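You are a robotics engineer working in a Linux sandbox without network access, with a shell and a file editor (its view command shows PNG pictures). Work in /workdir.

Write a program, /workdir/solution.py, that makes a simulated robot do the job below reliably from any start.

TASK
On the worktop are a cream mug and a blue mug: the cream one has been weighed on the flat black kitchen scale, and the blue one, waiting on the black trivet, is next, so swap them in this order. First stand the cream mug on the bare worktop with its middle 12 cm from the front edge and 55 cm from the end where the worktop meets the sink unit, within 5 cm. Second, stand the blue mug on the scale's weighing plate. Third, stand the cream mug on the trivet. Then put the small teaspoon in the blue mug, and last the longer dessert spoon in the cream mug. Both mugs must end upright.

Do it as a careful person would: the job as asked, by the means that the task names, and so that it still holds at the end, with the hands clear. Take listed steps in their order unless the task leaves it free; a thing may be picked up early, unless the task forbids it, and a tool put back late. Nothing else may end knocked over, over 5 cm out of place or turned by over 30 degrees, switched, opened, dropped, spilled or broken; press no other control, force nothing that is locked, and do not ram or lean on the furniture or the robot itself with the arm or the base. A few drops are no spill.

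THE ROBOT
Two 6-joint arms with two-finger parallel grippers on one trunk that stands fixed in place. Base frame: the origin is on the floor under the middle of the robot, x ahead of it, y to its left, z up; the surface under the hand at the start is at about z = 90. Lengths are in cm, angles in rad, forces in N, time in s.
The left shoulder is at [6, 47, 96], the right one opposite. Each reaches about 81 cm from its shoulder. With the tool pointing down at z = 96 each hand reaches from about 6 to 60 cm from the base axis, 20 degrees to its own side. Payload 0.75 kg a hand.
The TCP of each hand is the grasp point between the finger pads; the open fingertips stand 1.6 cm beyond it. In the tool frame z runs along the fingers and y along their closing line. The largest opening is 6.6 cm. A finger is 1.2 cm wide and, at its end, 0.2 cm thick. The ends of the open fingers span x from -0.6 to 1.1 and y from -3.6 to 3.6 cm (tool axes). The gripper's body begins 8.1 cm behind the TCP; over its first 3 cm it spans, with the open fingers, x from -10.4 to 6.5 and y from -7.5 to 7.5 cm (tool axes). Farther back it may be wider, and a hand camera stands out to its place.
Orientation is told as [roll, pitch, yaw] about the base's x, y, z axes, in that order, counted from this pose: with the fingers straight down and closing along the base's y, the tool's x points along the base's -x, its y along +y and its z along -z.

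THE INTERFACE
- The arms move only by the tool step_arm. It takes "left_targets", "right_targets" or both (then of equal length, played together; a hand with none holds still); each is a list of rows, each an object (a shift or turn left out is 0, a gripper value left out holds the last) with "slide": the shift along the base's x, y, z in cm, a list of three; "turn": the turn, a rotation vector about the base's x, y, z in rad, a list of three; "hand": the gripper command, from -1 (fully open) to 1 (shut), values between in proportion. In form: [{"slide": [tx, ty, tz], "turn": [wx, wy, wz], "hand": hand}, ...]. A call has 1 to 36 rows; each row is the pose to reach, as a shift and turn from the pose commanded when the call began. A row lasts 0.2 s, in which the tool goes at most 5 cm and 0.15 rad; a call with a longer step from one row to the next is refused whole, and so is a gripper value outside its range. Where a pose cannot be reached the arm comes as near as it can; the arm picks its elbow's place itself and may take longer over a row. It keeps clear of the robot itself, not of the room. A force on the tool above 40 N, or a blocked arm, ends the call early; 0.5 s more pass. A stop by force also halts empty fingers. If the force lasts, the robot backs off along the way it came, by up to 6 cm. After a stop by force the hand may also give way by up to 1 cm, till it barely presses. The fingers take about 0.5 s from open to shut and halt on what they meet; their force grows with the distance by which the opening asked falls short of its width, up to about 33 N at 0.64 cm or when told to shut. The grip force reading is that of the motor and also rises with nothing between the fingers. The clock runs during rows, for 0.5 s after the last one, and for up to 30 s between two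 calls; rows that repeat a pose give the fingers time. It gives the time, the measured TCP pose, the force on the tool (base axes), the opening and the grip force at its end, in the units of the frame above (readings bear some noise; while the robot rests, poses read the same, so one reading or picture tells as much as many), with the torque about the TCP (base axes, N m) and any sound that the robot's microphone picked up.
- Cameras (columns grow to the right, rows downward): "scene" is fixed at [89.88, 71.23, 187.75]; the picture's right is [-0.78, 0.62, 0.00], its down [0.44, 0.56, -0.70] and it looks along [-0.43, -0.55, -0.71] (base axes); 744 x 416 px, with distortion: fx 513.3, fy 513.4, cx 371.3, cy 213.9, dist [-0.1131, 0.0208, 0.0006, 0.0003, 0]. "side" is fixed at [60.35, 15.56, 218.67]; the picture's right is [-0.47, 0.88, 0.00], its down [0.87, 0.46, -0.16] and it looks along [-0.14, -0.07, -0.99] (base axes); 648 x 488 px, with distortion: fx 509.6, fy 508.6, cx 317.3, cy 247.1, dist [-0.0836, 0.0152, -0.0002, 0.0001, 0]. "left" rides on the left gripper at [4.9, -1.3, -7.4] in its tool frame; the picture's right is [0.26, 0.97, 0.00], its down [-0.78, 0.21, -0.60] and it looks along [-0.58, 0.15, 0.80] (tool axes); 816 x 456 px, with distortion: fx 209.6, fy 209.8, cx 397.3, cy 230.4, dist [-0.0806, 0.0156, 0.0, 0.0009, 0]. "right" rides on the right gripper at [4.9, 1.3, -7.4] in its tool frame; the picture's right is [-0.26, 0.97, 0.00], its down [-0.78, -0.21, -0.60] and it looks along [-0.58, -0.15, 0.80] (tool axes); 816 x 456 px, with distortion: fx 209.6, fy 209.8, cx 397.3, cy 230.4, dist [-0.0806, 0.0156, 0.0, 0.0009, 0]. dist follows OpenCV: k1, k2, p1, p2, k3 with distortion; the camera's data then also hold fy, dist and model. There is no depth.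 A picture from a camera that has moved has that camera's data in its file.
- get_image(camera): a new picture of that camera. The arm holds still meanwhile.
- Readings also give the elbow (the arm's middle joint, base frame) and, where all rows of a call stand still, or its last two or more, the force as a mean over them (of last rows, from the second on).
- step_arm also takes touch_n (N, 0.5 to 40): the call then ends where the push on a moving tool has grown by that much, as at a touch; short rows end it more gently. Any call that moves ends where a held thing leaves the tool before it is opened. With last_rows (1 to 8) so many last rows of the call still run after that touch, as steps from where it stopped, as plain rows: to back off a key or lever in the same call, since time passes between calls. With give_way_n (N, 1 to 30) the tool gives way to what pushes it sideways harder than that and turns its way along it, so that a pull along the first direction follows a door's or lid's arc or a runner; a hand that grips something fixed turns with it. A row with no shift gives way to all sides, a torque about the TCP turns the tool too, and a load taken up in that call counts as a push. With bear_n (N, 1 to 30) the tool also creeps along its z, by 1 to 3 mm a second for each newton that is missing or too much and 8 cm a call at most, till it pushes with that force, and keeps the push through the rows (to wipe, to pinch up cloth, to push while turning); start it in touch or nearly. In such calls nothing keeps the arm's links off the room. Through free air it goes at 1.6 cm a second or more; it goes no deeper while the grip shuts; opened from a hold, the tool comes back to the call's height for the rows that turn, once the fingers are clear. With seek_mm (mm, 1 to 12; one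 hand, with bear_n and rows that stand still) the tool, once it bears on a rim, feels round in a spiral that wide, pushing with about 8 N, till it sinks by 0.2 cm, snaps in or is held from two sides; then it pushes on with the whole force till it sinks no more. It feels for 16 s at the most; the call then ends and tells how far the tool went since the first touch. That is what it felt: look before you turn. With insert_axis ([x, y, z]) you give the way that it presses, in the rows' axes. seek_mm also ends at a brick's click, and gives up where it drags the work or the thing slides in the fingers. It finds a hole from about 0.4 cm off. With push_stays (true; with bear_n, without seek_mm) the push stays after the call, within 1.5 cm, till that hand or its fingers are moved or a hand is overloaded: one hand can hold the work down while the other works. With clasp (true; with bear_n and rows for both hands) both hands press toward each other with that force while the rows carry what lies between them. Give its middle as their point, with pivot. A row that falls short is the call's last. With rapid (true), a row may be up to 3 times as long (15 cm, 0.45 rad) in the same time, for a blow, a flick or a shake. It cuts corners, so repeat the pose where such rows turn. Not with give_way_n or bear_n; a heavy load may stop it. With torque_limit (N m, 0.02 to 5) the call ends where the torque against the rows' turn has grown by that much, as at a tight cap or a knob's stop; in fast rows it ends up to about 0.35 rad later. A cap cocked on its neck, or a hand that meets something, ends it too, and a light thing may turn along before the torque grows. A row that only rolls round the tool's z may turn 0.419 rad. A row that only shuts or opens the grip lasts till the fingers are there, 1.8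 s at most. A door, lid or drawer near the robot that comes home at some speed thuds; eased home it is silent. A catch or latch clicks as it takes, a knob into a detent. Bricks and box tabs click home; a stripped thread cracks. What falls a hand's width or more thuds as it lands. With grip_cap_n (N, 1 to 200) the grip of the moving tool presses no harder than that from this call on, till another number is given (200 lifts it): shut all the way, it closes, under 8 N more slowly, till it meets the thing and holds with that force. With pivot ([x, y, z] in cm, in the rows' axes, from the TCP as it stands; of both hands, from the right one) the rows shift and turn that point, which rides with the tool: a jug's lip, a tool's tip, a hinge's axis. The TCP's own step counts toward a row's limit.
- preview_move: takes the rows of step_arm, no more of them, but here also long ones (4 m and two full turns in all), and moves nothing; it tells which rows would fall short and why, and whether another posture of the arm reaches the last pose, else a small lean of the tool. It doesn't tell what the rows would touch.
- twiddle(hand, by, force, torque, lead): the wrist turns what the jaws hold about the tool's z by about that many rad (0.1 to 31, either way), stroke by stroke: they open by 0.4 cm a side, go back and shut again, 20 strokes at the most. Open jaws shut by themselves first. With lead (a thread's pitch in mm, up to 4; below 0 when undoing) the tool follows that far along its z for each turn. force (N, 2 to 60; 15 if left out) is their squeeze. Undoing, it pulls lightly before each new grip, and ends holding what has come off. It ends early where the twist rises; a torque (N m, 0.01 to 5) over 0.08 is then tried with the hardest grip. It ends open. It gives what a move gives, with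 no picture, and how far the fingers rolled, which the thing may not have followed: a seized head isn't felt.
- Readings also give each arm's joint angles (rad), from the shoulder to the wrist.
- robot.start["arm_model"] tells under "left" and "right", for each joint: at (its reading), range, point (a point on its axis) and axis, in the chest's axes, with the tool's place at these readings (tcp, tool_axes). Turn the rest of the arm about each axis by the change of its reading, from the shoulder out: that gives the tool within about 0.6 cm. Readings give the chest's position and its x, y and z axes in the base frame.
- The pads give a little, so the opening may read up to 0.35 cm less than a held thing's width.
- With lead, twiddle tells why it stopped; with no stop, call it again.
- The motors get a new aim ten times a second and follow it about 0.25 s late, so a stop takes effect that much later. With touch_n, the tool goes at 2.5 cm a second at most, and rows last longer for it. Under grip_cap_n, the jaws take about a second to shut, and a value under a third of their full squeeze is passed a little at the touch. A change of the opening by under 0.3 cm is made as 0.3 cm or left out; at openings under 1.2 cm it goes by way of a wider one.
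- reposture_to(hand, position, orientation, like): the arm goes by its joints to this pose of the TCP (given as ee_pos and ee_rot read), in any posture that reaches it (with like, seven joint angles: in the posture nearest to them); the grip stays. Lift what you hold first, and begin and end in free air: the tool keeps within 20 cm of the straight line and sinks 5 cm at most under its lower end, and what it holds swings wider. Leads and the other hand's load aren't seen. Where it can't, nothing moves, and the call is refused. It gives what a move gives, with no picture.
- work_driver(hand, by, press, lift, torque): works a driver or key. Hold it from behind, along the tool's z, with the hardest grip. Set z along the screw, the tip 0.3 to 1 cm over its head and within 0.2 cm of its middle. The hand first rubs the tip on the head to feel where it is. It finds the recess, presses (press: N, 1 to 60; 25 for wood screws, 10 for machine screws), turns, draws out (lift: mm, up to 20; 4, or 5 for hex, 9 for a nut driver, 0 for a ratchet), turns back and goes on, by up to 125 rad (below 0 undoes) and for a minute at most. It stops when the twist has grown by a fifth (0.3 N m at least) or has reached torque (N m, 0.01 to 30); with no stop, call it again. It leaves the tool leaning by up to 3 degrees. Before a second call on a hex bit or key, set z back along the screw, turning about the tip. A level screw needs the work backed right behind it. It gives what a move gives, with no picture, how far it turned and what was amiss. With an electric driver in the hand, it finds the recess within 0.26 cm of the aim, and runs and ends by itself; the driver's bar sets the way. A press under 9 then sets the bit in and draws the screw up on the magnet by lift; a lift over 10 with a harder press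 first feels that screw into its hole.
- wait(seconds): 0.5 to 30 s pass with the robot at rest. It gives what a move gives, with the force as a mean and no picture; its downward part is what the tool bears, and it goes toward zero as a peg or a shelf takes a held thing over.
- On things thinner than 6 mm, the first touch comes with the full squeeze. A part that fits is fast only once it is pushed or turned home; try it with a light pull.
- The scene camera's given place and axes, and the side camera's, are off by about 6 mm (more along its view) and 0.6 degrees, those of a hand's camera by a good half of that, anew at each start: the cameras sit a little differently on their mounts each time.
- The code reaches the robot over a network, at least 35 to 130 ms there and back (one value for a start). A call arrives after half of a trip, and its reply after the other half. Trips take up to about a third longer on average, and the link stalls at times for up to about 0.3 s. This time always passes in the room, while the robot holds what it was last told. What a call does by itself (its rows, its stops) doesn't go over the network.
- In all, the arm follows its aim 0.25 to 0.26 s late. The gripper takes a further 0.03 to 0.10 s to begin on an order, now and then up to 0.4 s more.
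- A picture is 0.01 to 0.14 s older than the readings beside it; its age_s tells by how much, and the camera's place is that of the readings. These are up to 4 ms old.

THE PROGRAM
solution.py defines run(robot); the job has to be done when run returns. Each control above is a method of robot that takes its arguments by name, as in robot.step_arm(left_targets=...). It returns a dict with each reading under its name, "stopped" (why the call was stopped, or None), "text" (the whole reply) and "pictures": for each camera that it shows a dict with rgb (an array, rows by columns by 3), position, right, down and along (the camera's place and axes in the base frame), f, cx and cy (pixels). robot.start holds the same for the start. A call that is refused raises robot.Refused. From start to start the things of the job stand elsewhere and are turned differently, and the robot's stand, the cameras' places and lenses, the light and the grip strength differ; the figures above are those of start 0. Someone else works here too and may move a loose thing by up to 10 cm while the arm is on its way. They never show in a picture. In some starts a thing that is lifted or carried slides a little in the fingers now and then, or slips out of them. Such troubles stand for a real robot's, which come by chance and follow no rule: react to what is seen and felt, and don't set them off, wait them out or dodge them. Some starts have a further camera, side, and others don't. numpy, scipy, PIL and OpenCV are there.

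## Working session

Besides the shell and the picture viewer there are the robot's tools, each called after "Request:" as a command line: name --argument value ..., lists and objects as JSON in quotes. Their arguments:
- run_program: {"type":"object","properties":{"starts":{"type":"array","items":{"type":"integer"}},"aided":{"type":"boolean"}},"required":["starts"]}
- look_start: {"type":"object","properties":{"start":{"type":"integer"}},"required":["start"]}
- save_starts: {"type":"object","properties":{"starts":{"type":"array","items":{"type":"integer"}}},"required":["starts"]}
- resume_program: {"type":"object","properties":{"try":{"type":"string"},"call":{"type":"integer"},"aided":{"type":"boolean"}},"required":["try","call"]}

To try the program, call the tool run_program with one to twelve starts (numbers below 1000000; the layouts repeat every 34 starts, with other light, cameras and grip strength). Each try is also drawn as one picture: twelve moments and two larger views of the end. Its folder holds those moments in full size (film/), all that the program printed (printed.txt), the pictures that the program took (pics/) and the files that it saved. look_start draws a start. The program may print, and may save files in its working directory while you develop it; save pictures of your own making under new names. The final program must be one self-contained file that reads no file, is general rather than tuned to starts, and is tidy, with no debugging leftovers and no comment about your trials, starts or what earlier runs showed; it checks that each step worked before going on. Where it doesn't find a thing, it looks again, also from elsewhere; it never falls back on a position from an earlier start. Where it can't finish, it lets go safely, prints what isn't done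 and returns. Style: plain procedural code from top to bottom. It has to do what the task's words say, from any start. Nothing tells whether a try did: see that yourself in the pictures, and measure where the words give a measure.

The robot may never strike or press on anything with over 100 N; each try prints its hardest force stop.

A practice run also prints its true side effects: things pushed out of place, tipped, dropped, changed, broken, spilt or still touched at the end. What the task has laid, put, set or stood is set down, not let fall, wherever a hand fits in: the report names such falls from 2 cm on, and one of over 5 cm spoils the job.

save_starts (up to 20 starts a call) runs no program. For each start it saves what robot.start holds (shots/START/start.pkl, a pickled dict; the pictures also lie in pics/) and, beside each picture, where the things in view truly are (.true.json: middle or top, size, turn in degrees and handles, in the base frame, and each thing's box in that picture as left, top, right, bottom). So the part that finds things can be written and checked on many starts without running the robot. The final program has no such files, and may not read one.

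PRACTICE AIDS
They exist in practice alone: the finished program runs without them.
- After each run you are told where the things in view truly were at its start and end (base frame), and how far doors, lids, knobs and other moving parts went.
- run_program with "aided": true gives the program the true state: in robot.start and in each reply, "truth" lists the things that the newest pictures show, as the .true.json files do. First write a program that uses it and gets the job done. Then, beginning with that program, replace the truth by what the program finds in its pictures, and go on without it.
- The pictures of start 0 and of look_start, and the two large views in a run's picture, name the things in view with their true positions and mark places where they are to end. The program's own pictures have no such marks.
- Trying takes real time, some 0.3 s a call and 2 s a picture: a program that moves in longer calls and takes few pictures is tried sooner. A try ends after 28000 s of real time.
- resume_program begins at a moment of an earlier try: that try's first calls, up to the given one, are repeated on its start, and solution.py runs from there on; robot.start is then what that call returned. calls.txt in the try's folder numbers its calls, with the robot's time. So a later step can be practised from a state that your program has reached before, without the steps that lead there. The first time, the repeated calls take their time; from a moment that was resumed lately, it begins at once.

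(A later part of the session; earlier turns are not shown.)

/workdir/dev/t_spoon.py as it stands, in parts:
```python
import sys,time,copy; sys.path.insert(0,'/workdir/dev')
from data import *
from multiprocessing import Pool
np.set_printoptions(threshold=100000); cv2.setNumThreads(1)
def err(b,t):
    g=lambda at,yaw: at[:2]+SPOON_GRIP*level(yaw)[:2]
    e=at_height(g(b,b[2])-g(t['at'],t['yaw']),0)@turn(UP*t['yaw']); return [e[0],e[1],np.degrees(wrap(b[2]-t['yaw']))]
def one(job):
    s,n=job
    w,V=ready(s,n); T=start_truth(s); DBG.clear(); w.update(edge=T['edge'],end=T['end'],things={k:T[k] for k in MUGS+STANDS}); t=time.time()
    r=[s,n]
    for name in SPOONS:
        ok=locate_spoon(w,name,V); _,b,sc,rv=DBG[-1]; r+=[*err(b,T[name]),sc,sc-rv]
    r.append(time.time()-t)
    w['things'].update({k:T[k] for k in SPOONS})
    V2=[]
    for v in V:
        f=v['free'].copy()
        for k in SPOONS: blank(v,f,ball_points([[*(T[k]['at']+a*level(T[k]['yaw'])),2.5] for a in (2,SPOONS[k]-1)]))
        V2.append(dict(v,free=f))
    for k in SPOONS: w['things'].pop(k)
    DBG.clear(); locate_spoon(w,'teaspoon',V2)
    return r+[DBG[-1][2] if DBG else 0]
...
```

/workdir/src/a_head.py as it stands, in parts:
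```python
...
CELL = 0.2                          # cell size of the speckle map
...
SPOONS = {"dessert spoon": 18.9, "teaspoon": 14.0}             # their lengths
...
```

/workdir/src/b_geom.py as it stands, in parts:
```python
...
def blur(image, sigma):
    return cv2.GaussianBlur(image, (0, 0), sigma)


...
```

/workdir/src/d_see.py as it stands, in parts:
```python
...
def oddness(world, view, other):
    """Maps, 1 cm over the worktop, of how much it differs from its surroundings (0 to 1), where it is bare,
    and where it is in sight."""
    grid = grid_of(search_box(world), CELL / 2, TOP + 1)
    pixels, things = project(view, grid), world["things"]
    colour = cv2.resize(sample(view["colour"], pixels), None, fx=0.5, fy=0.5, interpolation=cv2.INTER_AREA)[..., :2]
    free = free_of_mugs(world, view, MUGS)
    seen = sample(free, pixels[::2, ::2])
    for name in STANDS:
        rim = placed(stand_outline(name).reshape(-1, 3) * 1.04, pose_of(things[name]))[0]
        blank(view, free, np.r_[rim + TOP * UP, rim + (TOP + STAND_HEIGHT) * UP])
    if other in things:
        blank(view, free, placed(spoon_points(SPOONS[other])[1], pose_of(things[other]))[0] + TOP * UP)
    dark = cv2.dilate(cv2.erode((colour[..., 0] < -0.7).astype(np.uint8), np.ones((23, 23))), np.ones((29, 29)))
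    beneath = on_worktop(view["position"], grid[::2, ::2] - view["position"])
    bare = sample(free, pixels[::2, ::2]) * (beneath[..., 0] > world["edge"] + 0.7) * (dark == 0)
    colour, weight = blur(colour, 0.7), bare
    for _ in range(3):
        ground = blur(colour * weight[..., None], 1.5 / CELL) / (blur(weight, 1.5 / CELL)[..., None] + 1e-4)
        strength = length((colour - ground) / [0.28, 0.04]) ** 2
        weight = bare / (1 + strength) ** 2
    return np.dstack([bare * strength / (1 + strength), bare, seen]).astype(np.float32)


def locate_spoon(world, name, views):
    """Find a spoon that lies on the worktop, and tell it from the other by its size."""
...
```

```bash
cd /workdir && python - <<'E'
p='src/d_see.py'; s=open(p).read()
s=s.replace('''    for _ in range(3):
        ground = blur(colour * weight[..., None], 1.5 / CELL) / (blur(weight, 1.5 / CELL)[..., None] + 1e-4)
''','''    for reach in np.array([4, 2.5, 2]) / CELL:
        ground = blur(colour * weight[..., None], reach) / (blur(weight, reach)[..., None] + 1e-4)
''').replace("weight = bare / (1 + strength) ** 2","weight = bare / (1 + strength) ** 3").replace('world["edge"] + 0.7) * (dark','world["edge"] + 0.5) * (dark')
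s=s.replace("(colour - ground) / [0.28, 0.04]","(colour - ground) / SC")
open(p,'w').write(s)
p='dev/t_spoon.py'; s=open(p).read()
s=s.replace("""    for name in SPOONS:
        ok=locate_spoon(w,name,V); _,b,sc,rv=DBG[-1]; r+=[*err(b,T[name]),sc,sc-rv]
""","""    res={}
    for name in [*SPOONS,'dessert spoon']:
        if name not in w['things']: ok=locate_spoon(w,name,V); _,b,sc,rv=DBG[-1]; res[name]=[*err(b,T[name]),sc,sc-rv]
    r+=res['dessert spoon']+res['teaspoon']
""").replace("from data import *","from data import *\nimport offline,os; offline.SC=eval(os.environ.get('SC','[0.28,0.04]'))").replace("B[:12]","B[:6]")
open(p,'w').write(s)
E
export OMP_NUM_THREADS=1; SC=[0.28,0.04] python dev/t_spoon.py s 2>&1 | tail -20; SC=[0.4,0.05] python dev/t_spoon.py s 2>&1 | tail -20
```

```text
[  0.     0.    -3.01  -0.65  -2.46   0.25  -0.04 -12.31  -1.57  -4.03   0.18  -0.     1.89   0.09]
[ 59.     1.     0.94   1.27   4.03   0.59   0.19   0.58  24.24 178.66   0.58   0.22   4.54   0.35]
[29.5   0.5  -0.2  -0.03  0.33  0.45  0.11 -0.14  0.06  0.18  0.41  0.14  2.77  0.19]
13
[[ 0.    0.   -0.08  0.16  0.22  0.3   0.01  0.26  0.16  0.14  0.5   0.19  3.3   0.15]
 [ 0.    1.   -0.19 -0.1  -1.49  0.26 -0.04  0.24  0.1   0.13  0.49  0.16  3.37  0.13]
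 [23.    1.   -0.66 -0.06  1.35  0.31  0.    0.28 -0.2   0.52  0.41  0.12  2.23  0.18]
 [29.    0.    0.32 -0.18  0.9   0.4   0.02 -0.48 -0.08 -0.56  0.41  0.14  3.45  0.2 ]
 [29.    1.    0.37 -0.23  1.12  0.38  0.   -0.44 -0.12 -1.96  0.42  0.08  2.3   0.14]
 [34.    0.   -0.32  0.1   0.18  0.33 -0.01 -0.31  0.21  0.09  0.41  0.19  4.37  0.21]]
[   0.      0.     -3.01   -0.65   -2.72    0.23   -0.07  -23.42   -1.11 -131.81    0.17   -0.01    1.97    0.07]
[59.    1.    0.95  1.51  5.34  0.6   0.19  0.58 24.2  44.27  0.59  0.25  4.93  0.34]
[29.5   0.5  -0.21 -0.03  0.23  0.45  0.11 -0.11  0.05  0.26  0.4   0.15  2.87  0.16]
14
[[ 0.    0.   -0.1   0.15 -0.01  0.29 -0.02  0.21  0.17  0.06  0.5   0.2   4.21  0.11]
 [ 0.    1.   -0.22 -0.11 -1.84  0.25 -0.07  0.24  0.11  0.03  0.49  0.18  3.41  0.12]
 [29.    0.    0.29 -0.2   0.8   0.39  0.01 -0.57 -0.08 -0.64  0.38  0.15  2.62  0.16]
 [29.    1.    0.21 -0.24  0.99  0.37 -0.   -0.52 -0.09 -1.53  0.39  0.1   3.71  0.12]
 [34.    0.   -0.31  0.08  0.01  0.31 -0.03 -0.3   0.2   0.11  0.4   0.2   4.93  0.19]
 [34.    1.   -3.01  0.13  1.28  0.34  0.01 -0.09  0.36  0.56  0.4   0.17  2.23  0.14]]
```

```bash
cd /workdir && wc -l src/*.py dev/*.py && cat src/a_head.py src/b_geom.py
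```

```text
    46 src/a_head.py
   223 src/b_geom.py
   278 src/c_arm.py
   312 src/d_see.py
   400 src/e_job.py
    15 dev/an1.py
    22 dev/an2.py
    20 dev/an3.py
    37 dev/an4.py
    36 dev/an5.py
    42 dev/base.py
    17 dev/cache.py
    62 dev/data.py
    70 dev/dbg.py
    27 dev/e1.py
    13 dev/e2.py
    35 dev/e3.py
    35 dev/e4.py
    22 dev/geo.py
    19 dev/kin.py
     8 dev/offline.py
    26 dev/plans.py
   112 dev/reg.py
    11 dev/sheet.py
    39 dev/t_run.py
    45 dev/t_spoon.py
    17 dev/t_start.py
    38 dev/tip.py
    33 dev/truthfind.py
  2060 total
"""Swap two mugs between a kitchen scale and a trivet, then put a spoon in each.

The speckle of the worktop serves as a map: every hand picture is matched to it, which
gives the true pose of the hand and calibrates the arm. Things are found by fitting their
shapes to the pictures. Mugs are carried by a pinch on the rim, spoons by the handle's end.
Lengths are in cm and angles in rad, in the base frame.
"""
import cv2
import numpy as np
from scipy.ndimage import maximum_filter1d
from scipy.optimize import least_squares
from scipy.spatial.transform import Rotation

HANDS = ("left", "right")
UP = np.array([0.0, 0.0, 1.0])
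TOP = 90.0                          # height of the worktop
AREA = (14, 92, -70, 76)            # mapped part of its plane: x from, x to, y from, y to
CELL = 0.2                          # cell size of the speckle map

JOINTS = [0, 1, 3, 4, 5, 6]         # the readings that belong to real joints
TOOL_DOWN = np.diag([-1.0, 1.0, -1.0])
FULL_OPENING = 6.6
FINGERTIP = 1.6                     # how far the fingers stand beyond the grasp point
FINGER_OUTLINE = np.array([[0.94, 4.32, -0.5], [0.52, 3.33, 1.6], [-0.45, 3.3, 1.6], [-0.82, 3.3, -0.5]])
FINGER = np.array([[[0.8, -0.15, 1.8], [-0.8, -0.15, 1.8], [-0.8, 0.5, 1.8], [0.8, 0.5, 1.8]],
                   [[2.9, -0.15, -8.5], [-3.8, -0.15, -8.5], [-3.8, 4.6, -8.5], [2.9, 4.6, -8.5]]])     # as a wedge
GRIPPER = np.array([[0, -3.5, -4.5, 2.0], [0, 3.5, -4.5, 2.0], [0, -5.5, -9.6, 2.4], [0, 5.5, -9.6, 2.4],
                    [4.9, 0, -8.3, 2.8], [-7.6, 0, -10.5, 3.2], [-11, 0, -13.5, 3.6], [-3, 0, -10, 2.6], [0, 0, -15, 3.5],
                    [0, 0, -20, 3.5], [0, 0, 0, 1.6]])         # as balls: x, y, z in the tool frame, radius
SAFE_HEIGHT = 114.0                 # at which a hand clears the mugs and the spoons in them

MUGS = ("cream mug", "blue mug")
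MUG_RADIUS, MUG_WALL, MUG_HEIGHT, MUG_FLOOR, MUG_HANDLE = 3.9, 0.4, 9.5, 1.0, 7.7
STANDS = ("scale", "trivet")
STAND_HEIGHT = 1.8
SCALE_BODY = np.array([[-12.8, -8.5], [9.2, 8.5]])             # corners, from the middle of its plate
TRIVET_RADIUS = 9.0
SPOONS = {"dessert spoon": 18.9, "teaspoon": 14.0}             # their lengths
SPOON_GRIP = 11.8                   # from the tip of the bowl
PARKING = (12.0, 55.0)              # from the front edge and from the sink end


class Trouble(Exception):
    """A step cannot be done."""


# ---------------------------------------------------------------- geometry and cameras

def turn(vector):
    return Rotation.from_rotvec(vector).as_matrix()


def turn_of(matrix):
    return Rotation.from_matrix(matrix).as_rotvec()


def level(angle):
    """Level unit vector(s) at this heading."""
    return np.stack([np.cos(angle), np.sin(angle), np.zeros_like(angle)], -1)


def wrap(angle):
    return (angle + np.pi) % (2 * np.pi) - np.pi


def at_height(xy, z):
    xy = np.asarray(xy, float)[..., :2]
    return np.concatenate([xy, np.full(xy.shape[:-1] + (1,), z)], -1)


def length(vectors):
    return np.linalg.norm(vectors, axis=-1)


def blur(image, sigma):
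    return cv2.GaussianBlur(image, (0, 0), sigma)


def sample(image, pixels):
    """Values of an image at an array of (column, row) positions."""
    grid = pixels.reshape(len(pixels), -1, 2).astype(np.float32)
    values = cv2.remap(image, grid, None, cv2.INTER_LINEAR, borderMode=cv2.BORDER_REPLICATE)
    return values.reshape(pixels.shape[:-1] + image.shape[2:])


def climb(score, guesses, spread, rounds=7, tries=150):
    """Maximise a vectorised score by a narrowing random search from some guesses. Gives the place and its score."""
    random = np.random.default_rng(0)
    best, spread = np.atleast_2d(guesses), np.array(spread, float)
    for _ in range(rounds):
        around = np.resize(best, (tries + 8 * len(best), len(spread)))
        trials = np.r_[best, around + spread * random.standard_normal(around.shape)]
        scores = score(trials)
        best, spread = trials[np.argsort(-scores)[:len(best) // 3 + 1]], spread * 0.6
    return best[0], scores.max()


def camera_of(picture):
    u, _, vt = np.linalg.svd(np.array([picture["right"], picture["down"], picture["along"]], float))
    return {"rgb": np.ascontiguousarray(picture["rgb"], np.uint8), "axes": u @ vt,
            "position": np.array(picture["position"], float),
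            "focal": np.array([picture["f"], picture.get("fy", picture["f"])], float),
            "centre": np.array([picture["cx"], picture["cy"]], float),
            "dist": np.array(picture.get("dist", np.zeros(5)), float)}


def shifted(camera, change):
    """The camera turned by change[:3] and moved by change[3:]."""
    return dict(camera, axes=camera["axes"] @ turn(change[:3]).T, position=camera["position"] + change[3:])


def project(camera, points):
    local = (points - camera["position"]) @ camera["axes"].T
    depth = np.maximum(local[..., 2], 1e-3)
    x, y = local[..., 0] / depth, local[..., 1] / depth
    k1, k2, p1, p2, k3 = camera["dist"]
    r2 = np.minimum(x * x + y * y, 9.0)
    gain = 1 + r2 * (k1 + r2 * (k2 + r2 * k3))
    bent = np.stack([x * gain + 2 * p1 * x * y + p2 * (r2 + 2 * x * x),
                     y * gain + 2 * p2 * x * y + p1 * (r2 + 2 * y * y)], -1)
    return np.clip(bent * camera["focal"] + camera["centre"], -3000, 3000)


def in_picture(camera, pixels):
    rows, columns = camera["rgb"].shape[:2]
    return ((pixels > 1) & (pixels < [columns - 2, rows - 2])).all(-1)


def on_worktop(position, rays):
    return position[:2] + rays[..., :2] * (TOP - position[2]) / np.minimum(rays[..., 2:], -1e-3)


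def grid_of(box, cell, z):
    """Middles of the cells of a level box; rows run along x and columns along y."""
    xs = np.arange(box[0] + cell / 2, box[1], cell)
    ys = np.arange(box[2] + cell / 2, box[3], cell)
    return at_height(np.stack(np.meshgrid(xs, ys, indexing="ij"), -1), z)


def gray_of(camera):
    return cv2.cvtColor(camera["rgb"], cv2.COLOR_RGB2GRAY).astype(np.float32)


# ---------------------------------------------------------------- true camera poses from the speckle

def speckle(camera, box):
    """The fine pattern of the worktop as seen from above, at unit contrast; zero out of view."""
    pixels = project(camera, grid_of(box, CELL / 2, TOP))
    image = cv2.resize(sample(gray_of(camera), pixels), None, fx=0.5, fy=0.5, interpolation=cv2.INTER_AREA)
    fine = blur(image, 0.6) - blur(image, 2.0)
    return fine / np.sqrt(blur(fine * fine, 3) + 0.7) * in_picture(camera, pixels[::2, ::2])


def speckle_matches(camera, chart, search, box, step=3.0):
    """Patches of a picture: where its pose puts them, where the map has them, and how well they match."""
    pattern = speckle(camera, box)
    size, margin, stride = round(5.0 / CELL), round(search / CELL), round(step / CELL)
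    chart = np.pad(chart, margin)[round((box[0] - AREA[0]) / CELL):, round((box[2] - AREA[2]) / CELL):]
    found = []
    for i in range(0, pattern.shape[0] - size, stride):
        for j in range(0, pattern.shape[1] - size, stride):
            patch = pattern[i:i + size, j:j + size]
            if patch.std() < 0.6 or not patch.all():
                continue
            window = chart[i:i + size + 2 * margin, j:j + size + 2 * margin]
            fit = cv2.matchTemplate(window, patch, cv2.TM_CCORR) / (patch.size * patch.std())
            _, peak, _, (column, row) = cv2.minMaxLoc(fit)
            if peak < 0.36 or min(row, column) == 0 or max(row, column) == 2 * margin:
                continue
            near = fit[row - 1:row + 2, column - 1:column + 2]
            skew = (near[2, 0] + near[0, 2] - near[2, 2] - near[0, 0]) / 4
            bend = np.array([[2 * peak - near[0, 1] - near[2, 1], skew], [skew, 2 * peak - near[1, 0] - near[1, 2]]])
            if np.linalg.eigvalsh(bend)[0] < 0.06 * peak:
                continue
            fraction = np.linalg.solve(bend, [near[2, 1] - near[0, 1], near[1, 2] - near[1, 0]]) / 2
            seen = np.array([box[0], box[2]]) + (np.array([i, j]) + size / 2) * CELL
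            found.append([*seen, *(seen + (np.array([row, column]) - margin + fraction) * CELL), peak])
    found = np.array(found).reshape(-1, 5)
    return found[:, :2], found[:, 2:4], found[:, 4]


def box_seen(camera):
    """The part of the map that is near enough to a camera for its speckle to show."""
    x, y = np.round(camera["position"][:2])
    reach = 200 if camera["position"][2] > TOP + 60 else 45
    return max(AREA[0], x - reach), min(AREA[1], x + reach), max(AREA[2], y - reach), min(AREA[3], y + reach)


def slant_noise(rays):
    """Relative uncertainty of a point on the worktop that is seen along these rays."""
    return (0.6 + 0.25 * (length(rays) / rays[:, 2]) ** 2)[:, None]


def register(camera, chart, searches):
    """The camera at the pose where its picture matches the map, or None."""
    random = np.random.default_rng(0)
    prior = 1 / np.repeat([0.08, 1.5], 3)
    change = np.zeros(6)
    for search in searches:
        current = shifted(camera, change)
        seen, true, quality = speckle_matches(current, chart, search, box_seen(camera))
        if len(seen) < 6:
            return None
        rays = at_height(seen, TOP) - current["position"]
        noise, rays = slant_noise(rays), rays @ turn(change[:3])

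        def miss(x):
            return (on_worktop(camera["position"] + x[3:], rays @ turn(x[:3]).T) - true) / noise

        error = miss(change)
        slope = np.stack([(miss(change + 1e-4 * v) - error) / 1e-4 for v in np.eye(6)], -1)
        triples = random.choice(len(seen), (400, 3), p=quality ** 4 / (quality ** 4).sum())
        a, b = slope[triples].reshape(-1, 6, 6) / 0.1, error[triples].reshape(-1, 6, 1) / 0.1
        steps = -np.linalg.solve(a.mT @ a + np.diag(prior ** 2), a.mT @ b + (prior ** 2 * change)[:, None])[..., 0]
        tolerance = 0.15 + 0.05 * search
        left = length(error + np.einsum("nij,kj->kni", slope, steps))
        best = np.argmax(np.maximum(1 - (left / tolerance) ** 2, 0) @ quality)
        good, change = left[best] < tolerance, change + steps[best]
        for _ in range(2):
            fit = least_squares(lambda x: np.r_[miss(x)[good].ravel() / 0.05, x * prior], change, loss="soft_l1")
            change = fit.x
            good = length(miss(change)) < tolerance
    if good.sum() < max(12, 0.5 * len(good)):
        return None
    return dict(shifted(camera, change), doubt=4 * np.linalg.inv(fit.jac.T @ fit.jac))


def adjust_together(given, tools):
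    """Poses of all cameras at which their views of the worktop agree and stray least from those given."""
    changes = {name: np.zeros(6) for name in given}
    for searches in ((6, 1.6), (0.8,)):
        scene = shifted(given["scene"], changes["scene"])
        chart, pairs = speckle(scene, AREA), {}
        for name in sorted(set(given) - {"scene"}):
            camera = register(shifted(given[name], changes[name]), chart, searches)
            if camera is None:
                continue
            changes[name] = np.r_[turn_of(camera["axes"].T @ given[name]["axes"]),
                                  camera["position"] - given[name]["position"]]
            seen, true, _ = speckle_matches(camera, chart, 0.8, box_seen(camera), 3.0 if name in tools else 5.0)
            good = length(seen - true) < 0.35
            own = at_height(seen[good], TOP) - camera["position"]
            other = at_height(true[good], TOP) - scene["position"]
            pairs[name] = own @ turn(changes[name][:3]), other @ turn(changes["scene"][:3]), 0.03 * slant_noise(own)
        names = ["scene", *pairs]

        def misses(vector):
            trial = dict(zip(names, vector.reshape(-1, 6)))
            place = {name: given[name]["position"] + trial[name][3:] for name in names}
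            size = (place["scene"][2] - TOP) / (scene["position"][2] - TOP)
            parts = []
            for name, (own, other, noise) in pairs.items():
                gap = (on_worktop(place[name], own @ turn(trial[name][:3]).T)
                       - on_worktop(place["scene"], other @ turn(trial["scene"][:3]).T))
                parts.append((gap / noise / size).ravel())
            for name, x in trial.items():
                if name in tools:
                    lever = tools[name] - given[name]["position"]
                    parts += [x[:3] / 0.05, (x[3:] + turn(x[:3]) @ lever - lever) / 0.4]
                else:
                    parts += [x[:3] / 0.007, given[name]["axes"] @ x[3:] / [0.5, 0.5, 0.9]]
            return np.concatenate(parts)

        fit = least_squares(misses, np.concatenate([changes[name] for name in names]), loss="soft_l1", f_scale=2,
                            x_scale=np.tile(np.repeat([0.01, 1], 3), len(names)))
        changes.update(zip(names, fit.x.reshape(-1, 6)))
    return {name: shifted(given[name], changes[name]) for name in names}
```

```bash
cd /workdir && cat src/c_arm.py
```

```text
# ---------------------------------------------------------------- the arms

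def new_arm(start, hand):
    """Model and state of an arm.

    errors holds six joint offsets and the turn and shift of the camera on its mount, then a shift of the map.
    grip is the true grasp point in the frame of the tool that carries the camera.
    """
    model, chest = start["arm_model"][hand], np.array(start["chest position"], float)
    axes = np.array(model["axis"], float)[JOINTS]
    arm = {"at": np.array(model["at"])[JOINTS], "range": np.array(model["range"])[JOINTS],
           "axes": axes / length(axes)[:, None], "points": np.array(model["point"])[JOINTS] + chest,
           "tcp": np.array(model["tcp"]) + chest,
           "tool": Rotation.from_matrix(np.array(model["tool_axes"]).T).as_matrix(),
           "errors": np.zeros(15), "doubt": np.diag(np.repeat([0.012, 0.05, 0.006, 0.3, 0.3], 3) ** 2),
           "grip": np.zeros(3), "fingertips": [], "lag bias": np.zeros((2, 6)), "load": 0.0}
    arm["shoulder"] = arm["points"][1]
    take_reading(arm, start, hand)
    arm["command"] = arm["joints"] + lag_limits(arm, arm["joints"]).mean(0)
    camera = camera_of(start["pictures"][hand])
    position, rotation = chain(arm, arm["joints"])[:2]
    arm["mount"] = rotation.T @ (camera["position"] - position), camera["axes"] @ rotation
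    return arm


def take_reading(arm, reply, hand):
    arm["joints"] = np.array(reply[hand + "_joint angles"], float)[JOINTS]
    arm["opening"] = reply[hand + "_width"]


def chain(arm, joints):
    """Position and rotation of the tool, and axes and points of the joints, by the nominal model."""
    rotation, shift, axes, points = np.eye(3), np.zeros(3), [], []
    for axis, point, step in zip(arm["axes"], arm["points"], turn(arm["axes"] * (joints - arm["at"])[:, None])):
        axes.append(rotation @ axis)
        points.append(rotation @ point + shift)
        shift, rotation = shift + rotation @ (point - step @ point), rotation @ step
    return rotation @ arm["tcp"] + shift, rotation @ arm["tool"], np.array(axes), np.array(points)


def true_chain(arm, joints, point):
    """As chain, but calibrated, and for a given point of the tool."""
    errors = arm["errors"]
    position, rotation, axes, points = chain(arm, joints + errors[:6])
    position = position + rotation @ errors[9:12] + errors[12:]
    rotation = rotation @ turn(errors[6:9])
    return position + rotation @ point, rotation, axes, points


def pose(arm):
    """True position of the grasp point and true rotation of the tool."""
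    return true_chain(arm, arm["joints"], arm["grip"])[:2]


def solve(arm, position, rotation, joints):
    """Joint readings near the given ones that put the grasp point at this pose, and by how much they miss it."""
    for _ in range(40):
        here, facing, axes, points = true_chain(arm, joints, arm["grip"])
        miss = np.r_[position - here, 20 * turn_of(rotation @ facing.T)]
        if length(miss) < 0.01:
            break
        slope = np.vstack([np.cross(axes, here - points).T, 20 * axes.T])
        step = np.linalg.solve(slope.T @ slope + np.diag([0.5, 0.5, 0.5, 8, 0.5, 8]), slope.T @ miss)
        joints = np.clip(joints + np.clip(step, -0.3, 0.3), *joint_limits(arm))
    return joints, length(miss)


def joint_limits(arm):
    """Limits with a margin. The elbow keeps a bend, as friction reads as a large force on a stretched arm."""
    low, high = arm["range"][:, 0] + 0.02, arm["range"][:, 1] - 0.02
    low[2] = 0.8
    return low, high


def heading_to(arm, point):
    return np.arctan2(point[1] - arm["shoulder"][1], point[0] - arm["shoulder"][0])


def reach_to(arm, point):
    return length(point[:2] - arm["shoulder"][:2])


def facing(arm, point, tilt, roll=0.0):
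    """Rotation of a tool at this point whose fingers lean outward by tilt from straight down."""
    return turn(UP * heading_to(arm, point)) @ turn([0, -tilt, 0]) @ turn(UP * roll) @ TOOL_DOWN


def posture(arm, position, rotation):
    """Joint readings for a pose, with the elbow up and the forearm unrolled, and their miss."""
    heading = heading_to(arm, position)
    local = turn(-UP * heading) @ rotation
    tilt = np.arctan2(local[0, 2], -local[2, 2])
    roll = turn_of(turn([0, tilt, 0]) @ local @ TOOL_DOWN)[2]
    sign = np.sign(arm["axes"][:, 2])
    guess = np.array([heading * sign[0], 0.2, 1.3, 0, np.pi - 1.5 - tilt, roll * sign[5]])
    guess[3:] -= arm["errors"][3:6]
    return solve(arm, position, rotation, guess)


def can_reach(arm, position, rotation):
    return posture(arm, position, rotation)[1] < 0.15


def lag_limits(arm, joints):
    """How far each joint's command must lead it to move it backward (row 0) or forward (row 1).

    Friction holds the shoulder and the elbow back in proportion to the weight that they lift.
    """
    position, _, _, points = chain(arm, joints)
    tool, elbow, wrist = (reach_to(arm, point) for point in (position, points[2], points[4]))
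    elbow = np.copysign(elbow, joints[1] + 0.2)
    limits = np.array([[-1.5, -0.75 * (tool + wrist) / 2, -0.62 * ((tool + wrist) / 2 - elbow), -3, -5, -5],
                       [1.5, 2, 1, 3, 5, 5]])
    limits[:, [1, 2, 4]] -= arm["load"] * np.array([[0.25], [0.1]]) * [tool, tool - elbow, 3 * (tool - wrist)]
    return limits / 1000 + arm["lag bias"]


def path_to(arm, position, rotation, speed):
    """Joint readings, one set a row, on an easy way round the shoulder to a pose."""
    start, here = arm["joints"], pose(arm)[0]
    goal = posture(arm, position, rotation)[0]
    swing = turn_of(rotation @ pose(arm)[1].T)
    count = int(1.5 * max(length(position - here) / speed, np.abs(goal - start).max() / (0.06 * speed),
                          length(swing) / (0.035 * speed))) + 1
    first, last = (np.array([heading_to(arm, p), reach_to(arm, p), p[2]]) for p in (here, position))
    path = []
    for share in (1 - np.cos(np.linspace(0, np.pi, count + 1)[1:-1])) / 2:
        heading, reach, z = first + share * (last - first)
        between = start + share * (goal - start)
        point = at_height(arm["shoulder"] + reach * level(heading), z)
        path.append(solve(arm, point, true_chain(arm, between, arm["grip"])[1], between)[0])
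    return path + [goal]


def commands_for(arm, path):
    """Joint commands that make the soft joints follow a path, in steps that a row allows."""
    commands, before = [arm["command"]], arm["joints"]
    lag = np.clip(arm["command"] - before, *(lag_limits(arm, before) + [[-0.006], [0.006]]))
    for joints in path:
        limits, step = lag_limits(arm, joints), joints - before
        moving = np.abs(step) > 0.002
        lag = np.where(moving, np.where(step > 0, limits[1], limits[0]), lag)
        before = np.where(moving, joints, before)
        previous, command = commands[-1], before + lag
        (p0, r0), (p1, r1) = chain(arm, previous)[:2], chain(arm, command)[:2]
        parts = int(max(length(p1 - p0) / 4.5, length(turn_of(r1 @ r0.T)) / 0.135)) + 1
        commands += [previous + (command - previous) * (k + 1) / parts for k in range(parts)]
    return commands[1:]


def step(world, hand, rows, **options):
    reply = world["robot"].step_arm(**{hand + "_targets": rows}, **options)
    for name, arm in world["arms"].items():
        take_reading(arm, reply, name)
    return reply


def follow(world, hand, path, learn):
    """Run along a path. Gives why the arm stopped early, or None."""
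    arm = world["arms"][hand]
    commands = commands_for(arm, path)
    commands.append(commands[-1])
    approach = path[-1] - ([arm["joints"]] + path)[int(0.6 * len(path))]
    for first in range(0, len(commands), 36):
        origin, base = chain(arm, arm["command"])[:2]
        part = commands[first:first + 36]
        rows = [{"slide": (p - origin).tolist(), "turn": turn_of(r @ base.T).tolist()}
                for p, r, _, _ in (chain(arm, command) for command in part)]
        stopped = step(world, hand, rows)["stopped"]
        arm["command"] = part[-1]
        if stopped:
            arm["command"] = arm["joints"]
            return stopped
    if learn:
        surprise = np.clip(arm["command"] - arm["joints"] - lag_limits(arm, arm["joints"]), -0.015, 0.015)
        for joint in (0, 1, 2, 4):
            if abs(approach[joint]) > 0.002:
                side = int(approach[joint] > 0)
                arm["lag bias"][side, joint] += 0.7 * surprise[side, joint]
    return None


def move(world, hand, position, rotation, speed=3.5, within=None, free=True):
    """Bring the grasp point to a true pose; with within, correct till it is that near.

    free is False where the way may end against something. A far-reaching arm that friction has stopped
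    goes on more slowly. Gives why the arm stopped early, or None.
    """
    arm = world["arms"][hand]
    for _ in range(4):
        stopped = follow(world, hand, path_to(arm, position, rotation, speed), free)
        if stopped and "force" in stopped and arm["joints"][2] < 1.1 and speed > 0.6:
            speed /= 2
        elif stopped or within is None or length(pose(arm)[0] - position) < within:
            break
    return stopped


def set_opening(world, hand, opening):
    step(world, hand, [{"hand": float(np.clip(1 - 2 * opening / FULL_OPENING, -1, 1))}])


# ---------------------------------------------------------------- taking pictures

def hand_view(world, hand, picture):
    """A hand camera's picture with its true pose. A match with the map also improves the arm's calibration."""
    arm = world["arms"][hand]
    position, rotation, axes, points = true_chain(arm, arm["joints"], arm["mount"][0])
    expected = dict(camera_of(picture), position=position, axes=arm["mount"][1] @ rotation.T, hand=hand)
    camera = (register(expected, world["map"], (1.6, 0.8)) if arm.get("calibrated") else None) \
        or register(expected, world["map"], (6, 1.6, 0.8))
    if camera is not None:
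        lever = position - true_chain(arm, arm["joints"], np.zeros(3))[0]
        slope = np.block([[axes.T, rotation, np.zeros((3, 6))],
                          [np.cross(axes, position - points).T, np.cross(rotation.T, lever).T, rotation, np.eye(3)]])
        surprise = np.r_[turn_of(camera["axes"].T @ expected["axes"]), camera["position"] - position]
        doubt = arm["doubt"] + np.diag(np.repeat([0.001, 0.003, 0.002, 0.01, 0.05], 3) ** 2)
        noise = camera["doubt"] + np.diag(np.repeat([0.001, 0.03], 3) ** 2)
        gain = doubt @ slope.T @ np.linalg.inv(slope @ doubt @ slope.T + noise)
        arm["errors"], arm["doubt"] = arm["errors"] + gain @ surprise, doubt - gain @ slope @ doubt
        arm["calibrated"] = True
        position, rotation = true_chain(arm, arm["joints"], arm["mount"][0])[:2]
    camera = dict(expected, position=position, axes=arm["mount"][1] @ rotation.T, matched=camera is not None)
    if arm["opening"] > FULL_OPENING - 0.1 and len(arm["fingertips"]) < 7:
        find_fingertips(arm, camera)
    return camera


def find_fingertips(arm, camera):
    """Fit the outline of the open fingers, to learn where they are from the camera."""
    origin, rotation = true_chain(arm, arm["joints"], np.zeros(3))[:2]
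    image = blur(np.log(gray_of(camera) + 8), 0.8)

    def contrast(shifts):
        total = 0
        for side in (-1, 1):
            corners = project(camera, (FINGER_OUTLINE * [1, side, 1] + shifts[:, None]) @ rotation.T + origin)
            runs = np.diff(corners, axis=1)[:, :, None]
            outward = side * runs[..., ::-1] * [-1, 1] / length(runs)[..., None]
            edge = corners[:, :-1, None] + runs * np.linspace(0.08, 0.92, 10)[:, None]
            total = total + np.tanh(sample(image, edge + outward) - sample(image, edge - outward)).mean((1, 2))
        return total / 2

    shift, score = climb(contrast, [0.33, 0, 0.1], [0.35] * 3, 8, 500)
    if score > 0.3:
        arm["fingertips"].append(np.r_[shift, score])
        fits = np.array(arm["fingertips"])
        arm["grip"] = np.median(fits[fits[:, 3] > 0.85 * fits[:, 3].max(), :3], axis=0)


def look(world, name):
    """A new picture of a camera, with its true pose."""
    picture = world["robot"].get_image(camera=name)["pictures"][name]
    if name in HANDS:
        return hand_view(world, name, picture)
    return dict(world["fixed"][name], rgb=camera_of(picture)["rgb"])


def speckle_map(cameras):
    patterns = np.array([speckle(camera, AREA) for camera in cameras])
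    return (patterns.sum(0) / np.sqrt(np.maximum((patterns != 0).sum(0), 1) ** 1.75)).astype(np.float32)


def set_up(robot):
    """Calibrate the cameras and the arms from the first pictures. Gives the world and those views."""
    start = robot.start
    pictures = dict(start["pictures"])
    for name in ("scene", *HANDS):
        if name not in pictures:
            pictures[name] = robot.get_image(camera=name)["pictures"][name]
    given = {name: camera_of(picture) for name, picture in pictures.items()}
    cameras = adjust_together(given, {hand: np.array(start[hand + "_ee_pos"]) for hand in HANDS})
    world = {"robot": robot, "fixed": {name: camera for name, camera in cameras.items() if name not in HANDS},
             "arms": {hand: new_arm(dict(start, pictures=pictures), hand) for hand in HANDS}}
    world["map"] = speckle_map(world["fixed"].values())
    return world, [*world["fixed"].values(), *(hand_view(world, hand, pictures[hand]) for hand in HANDS)]
```

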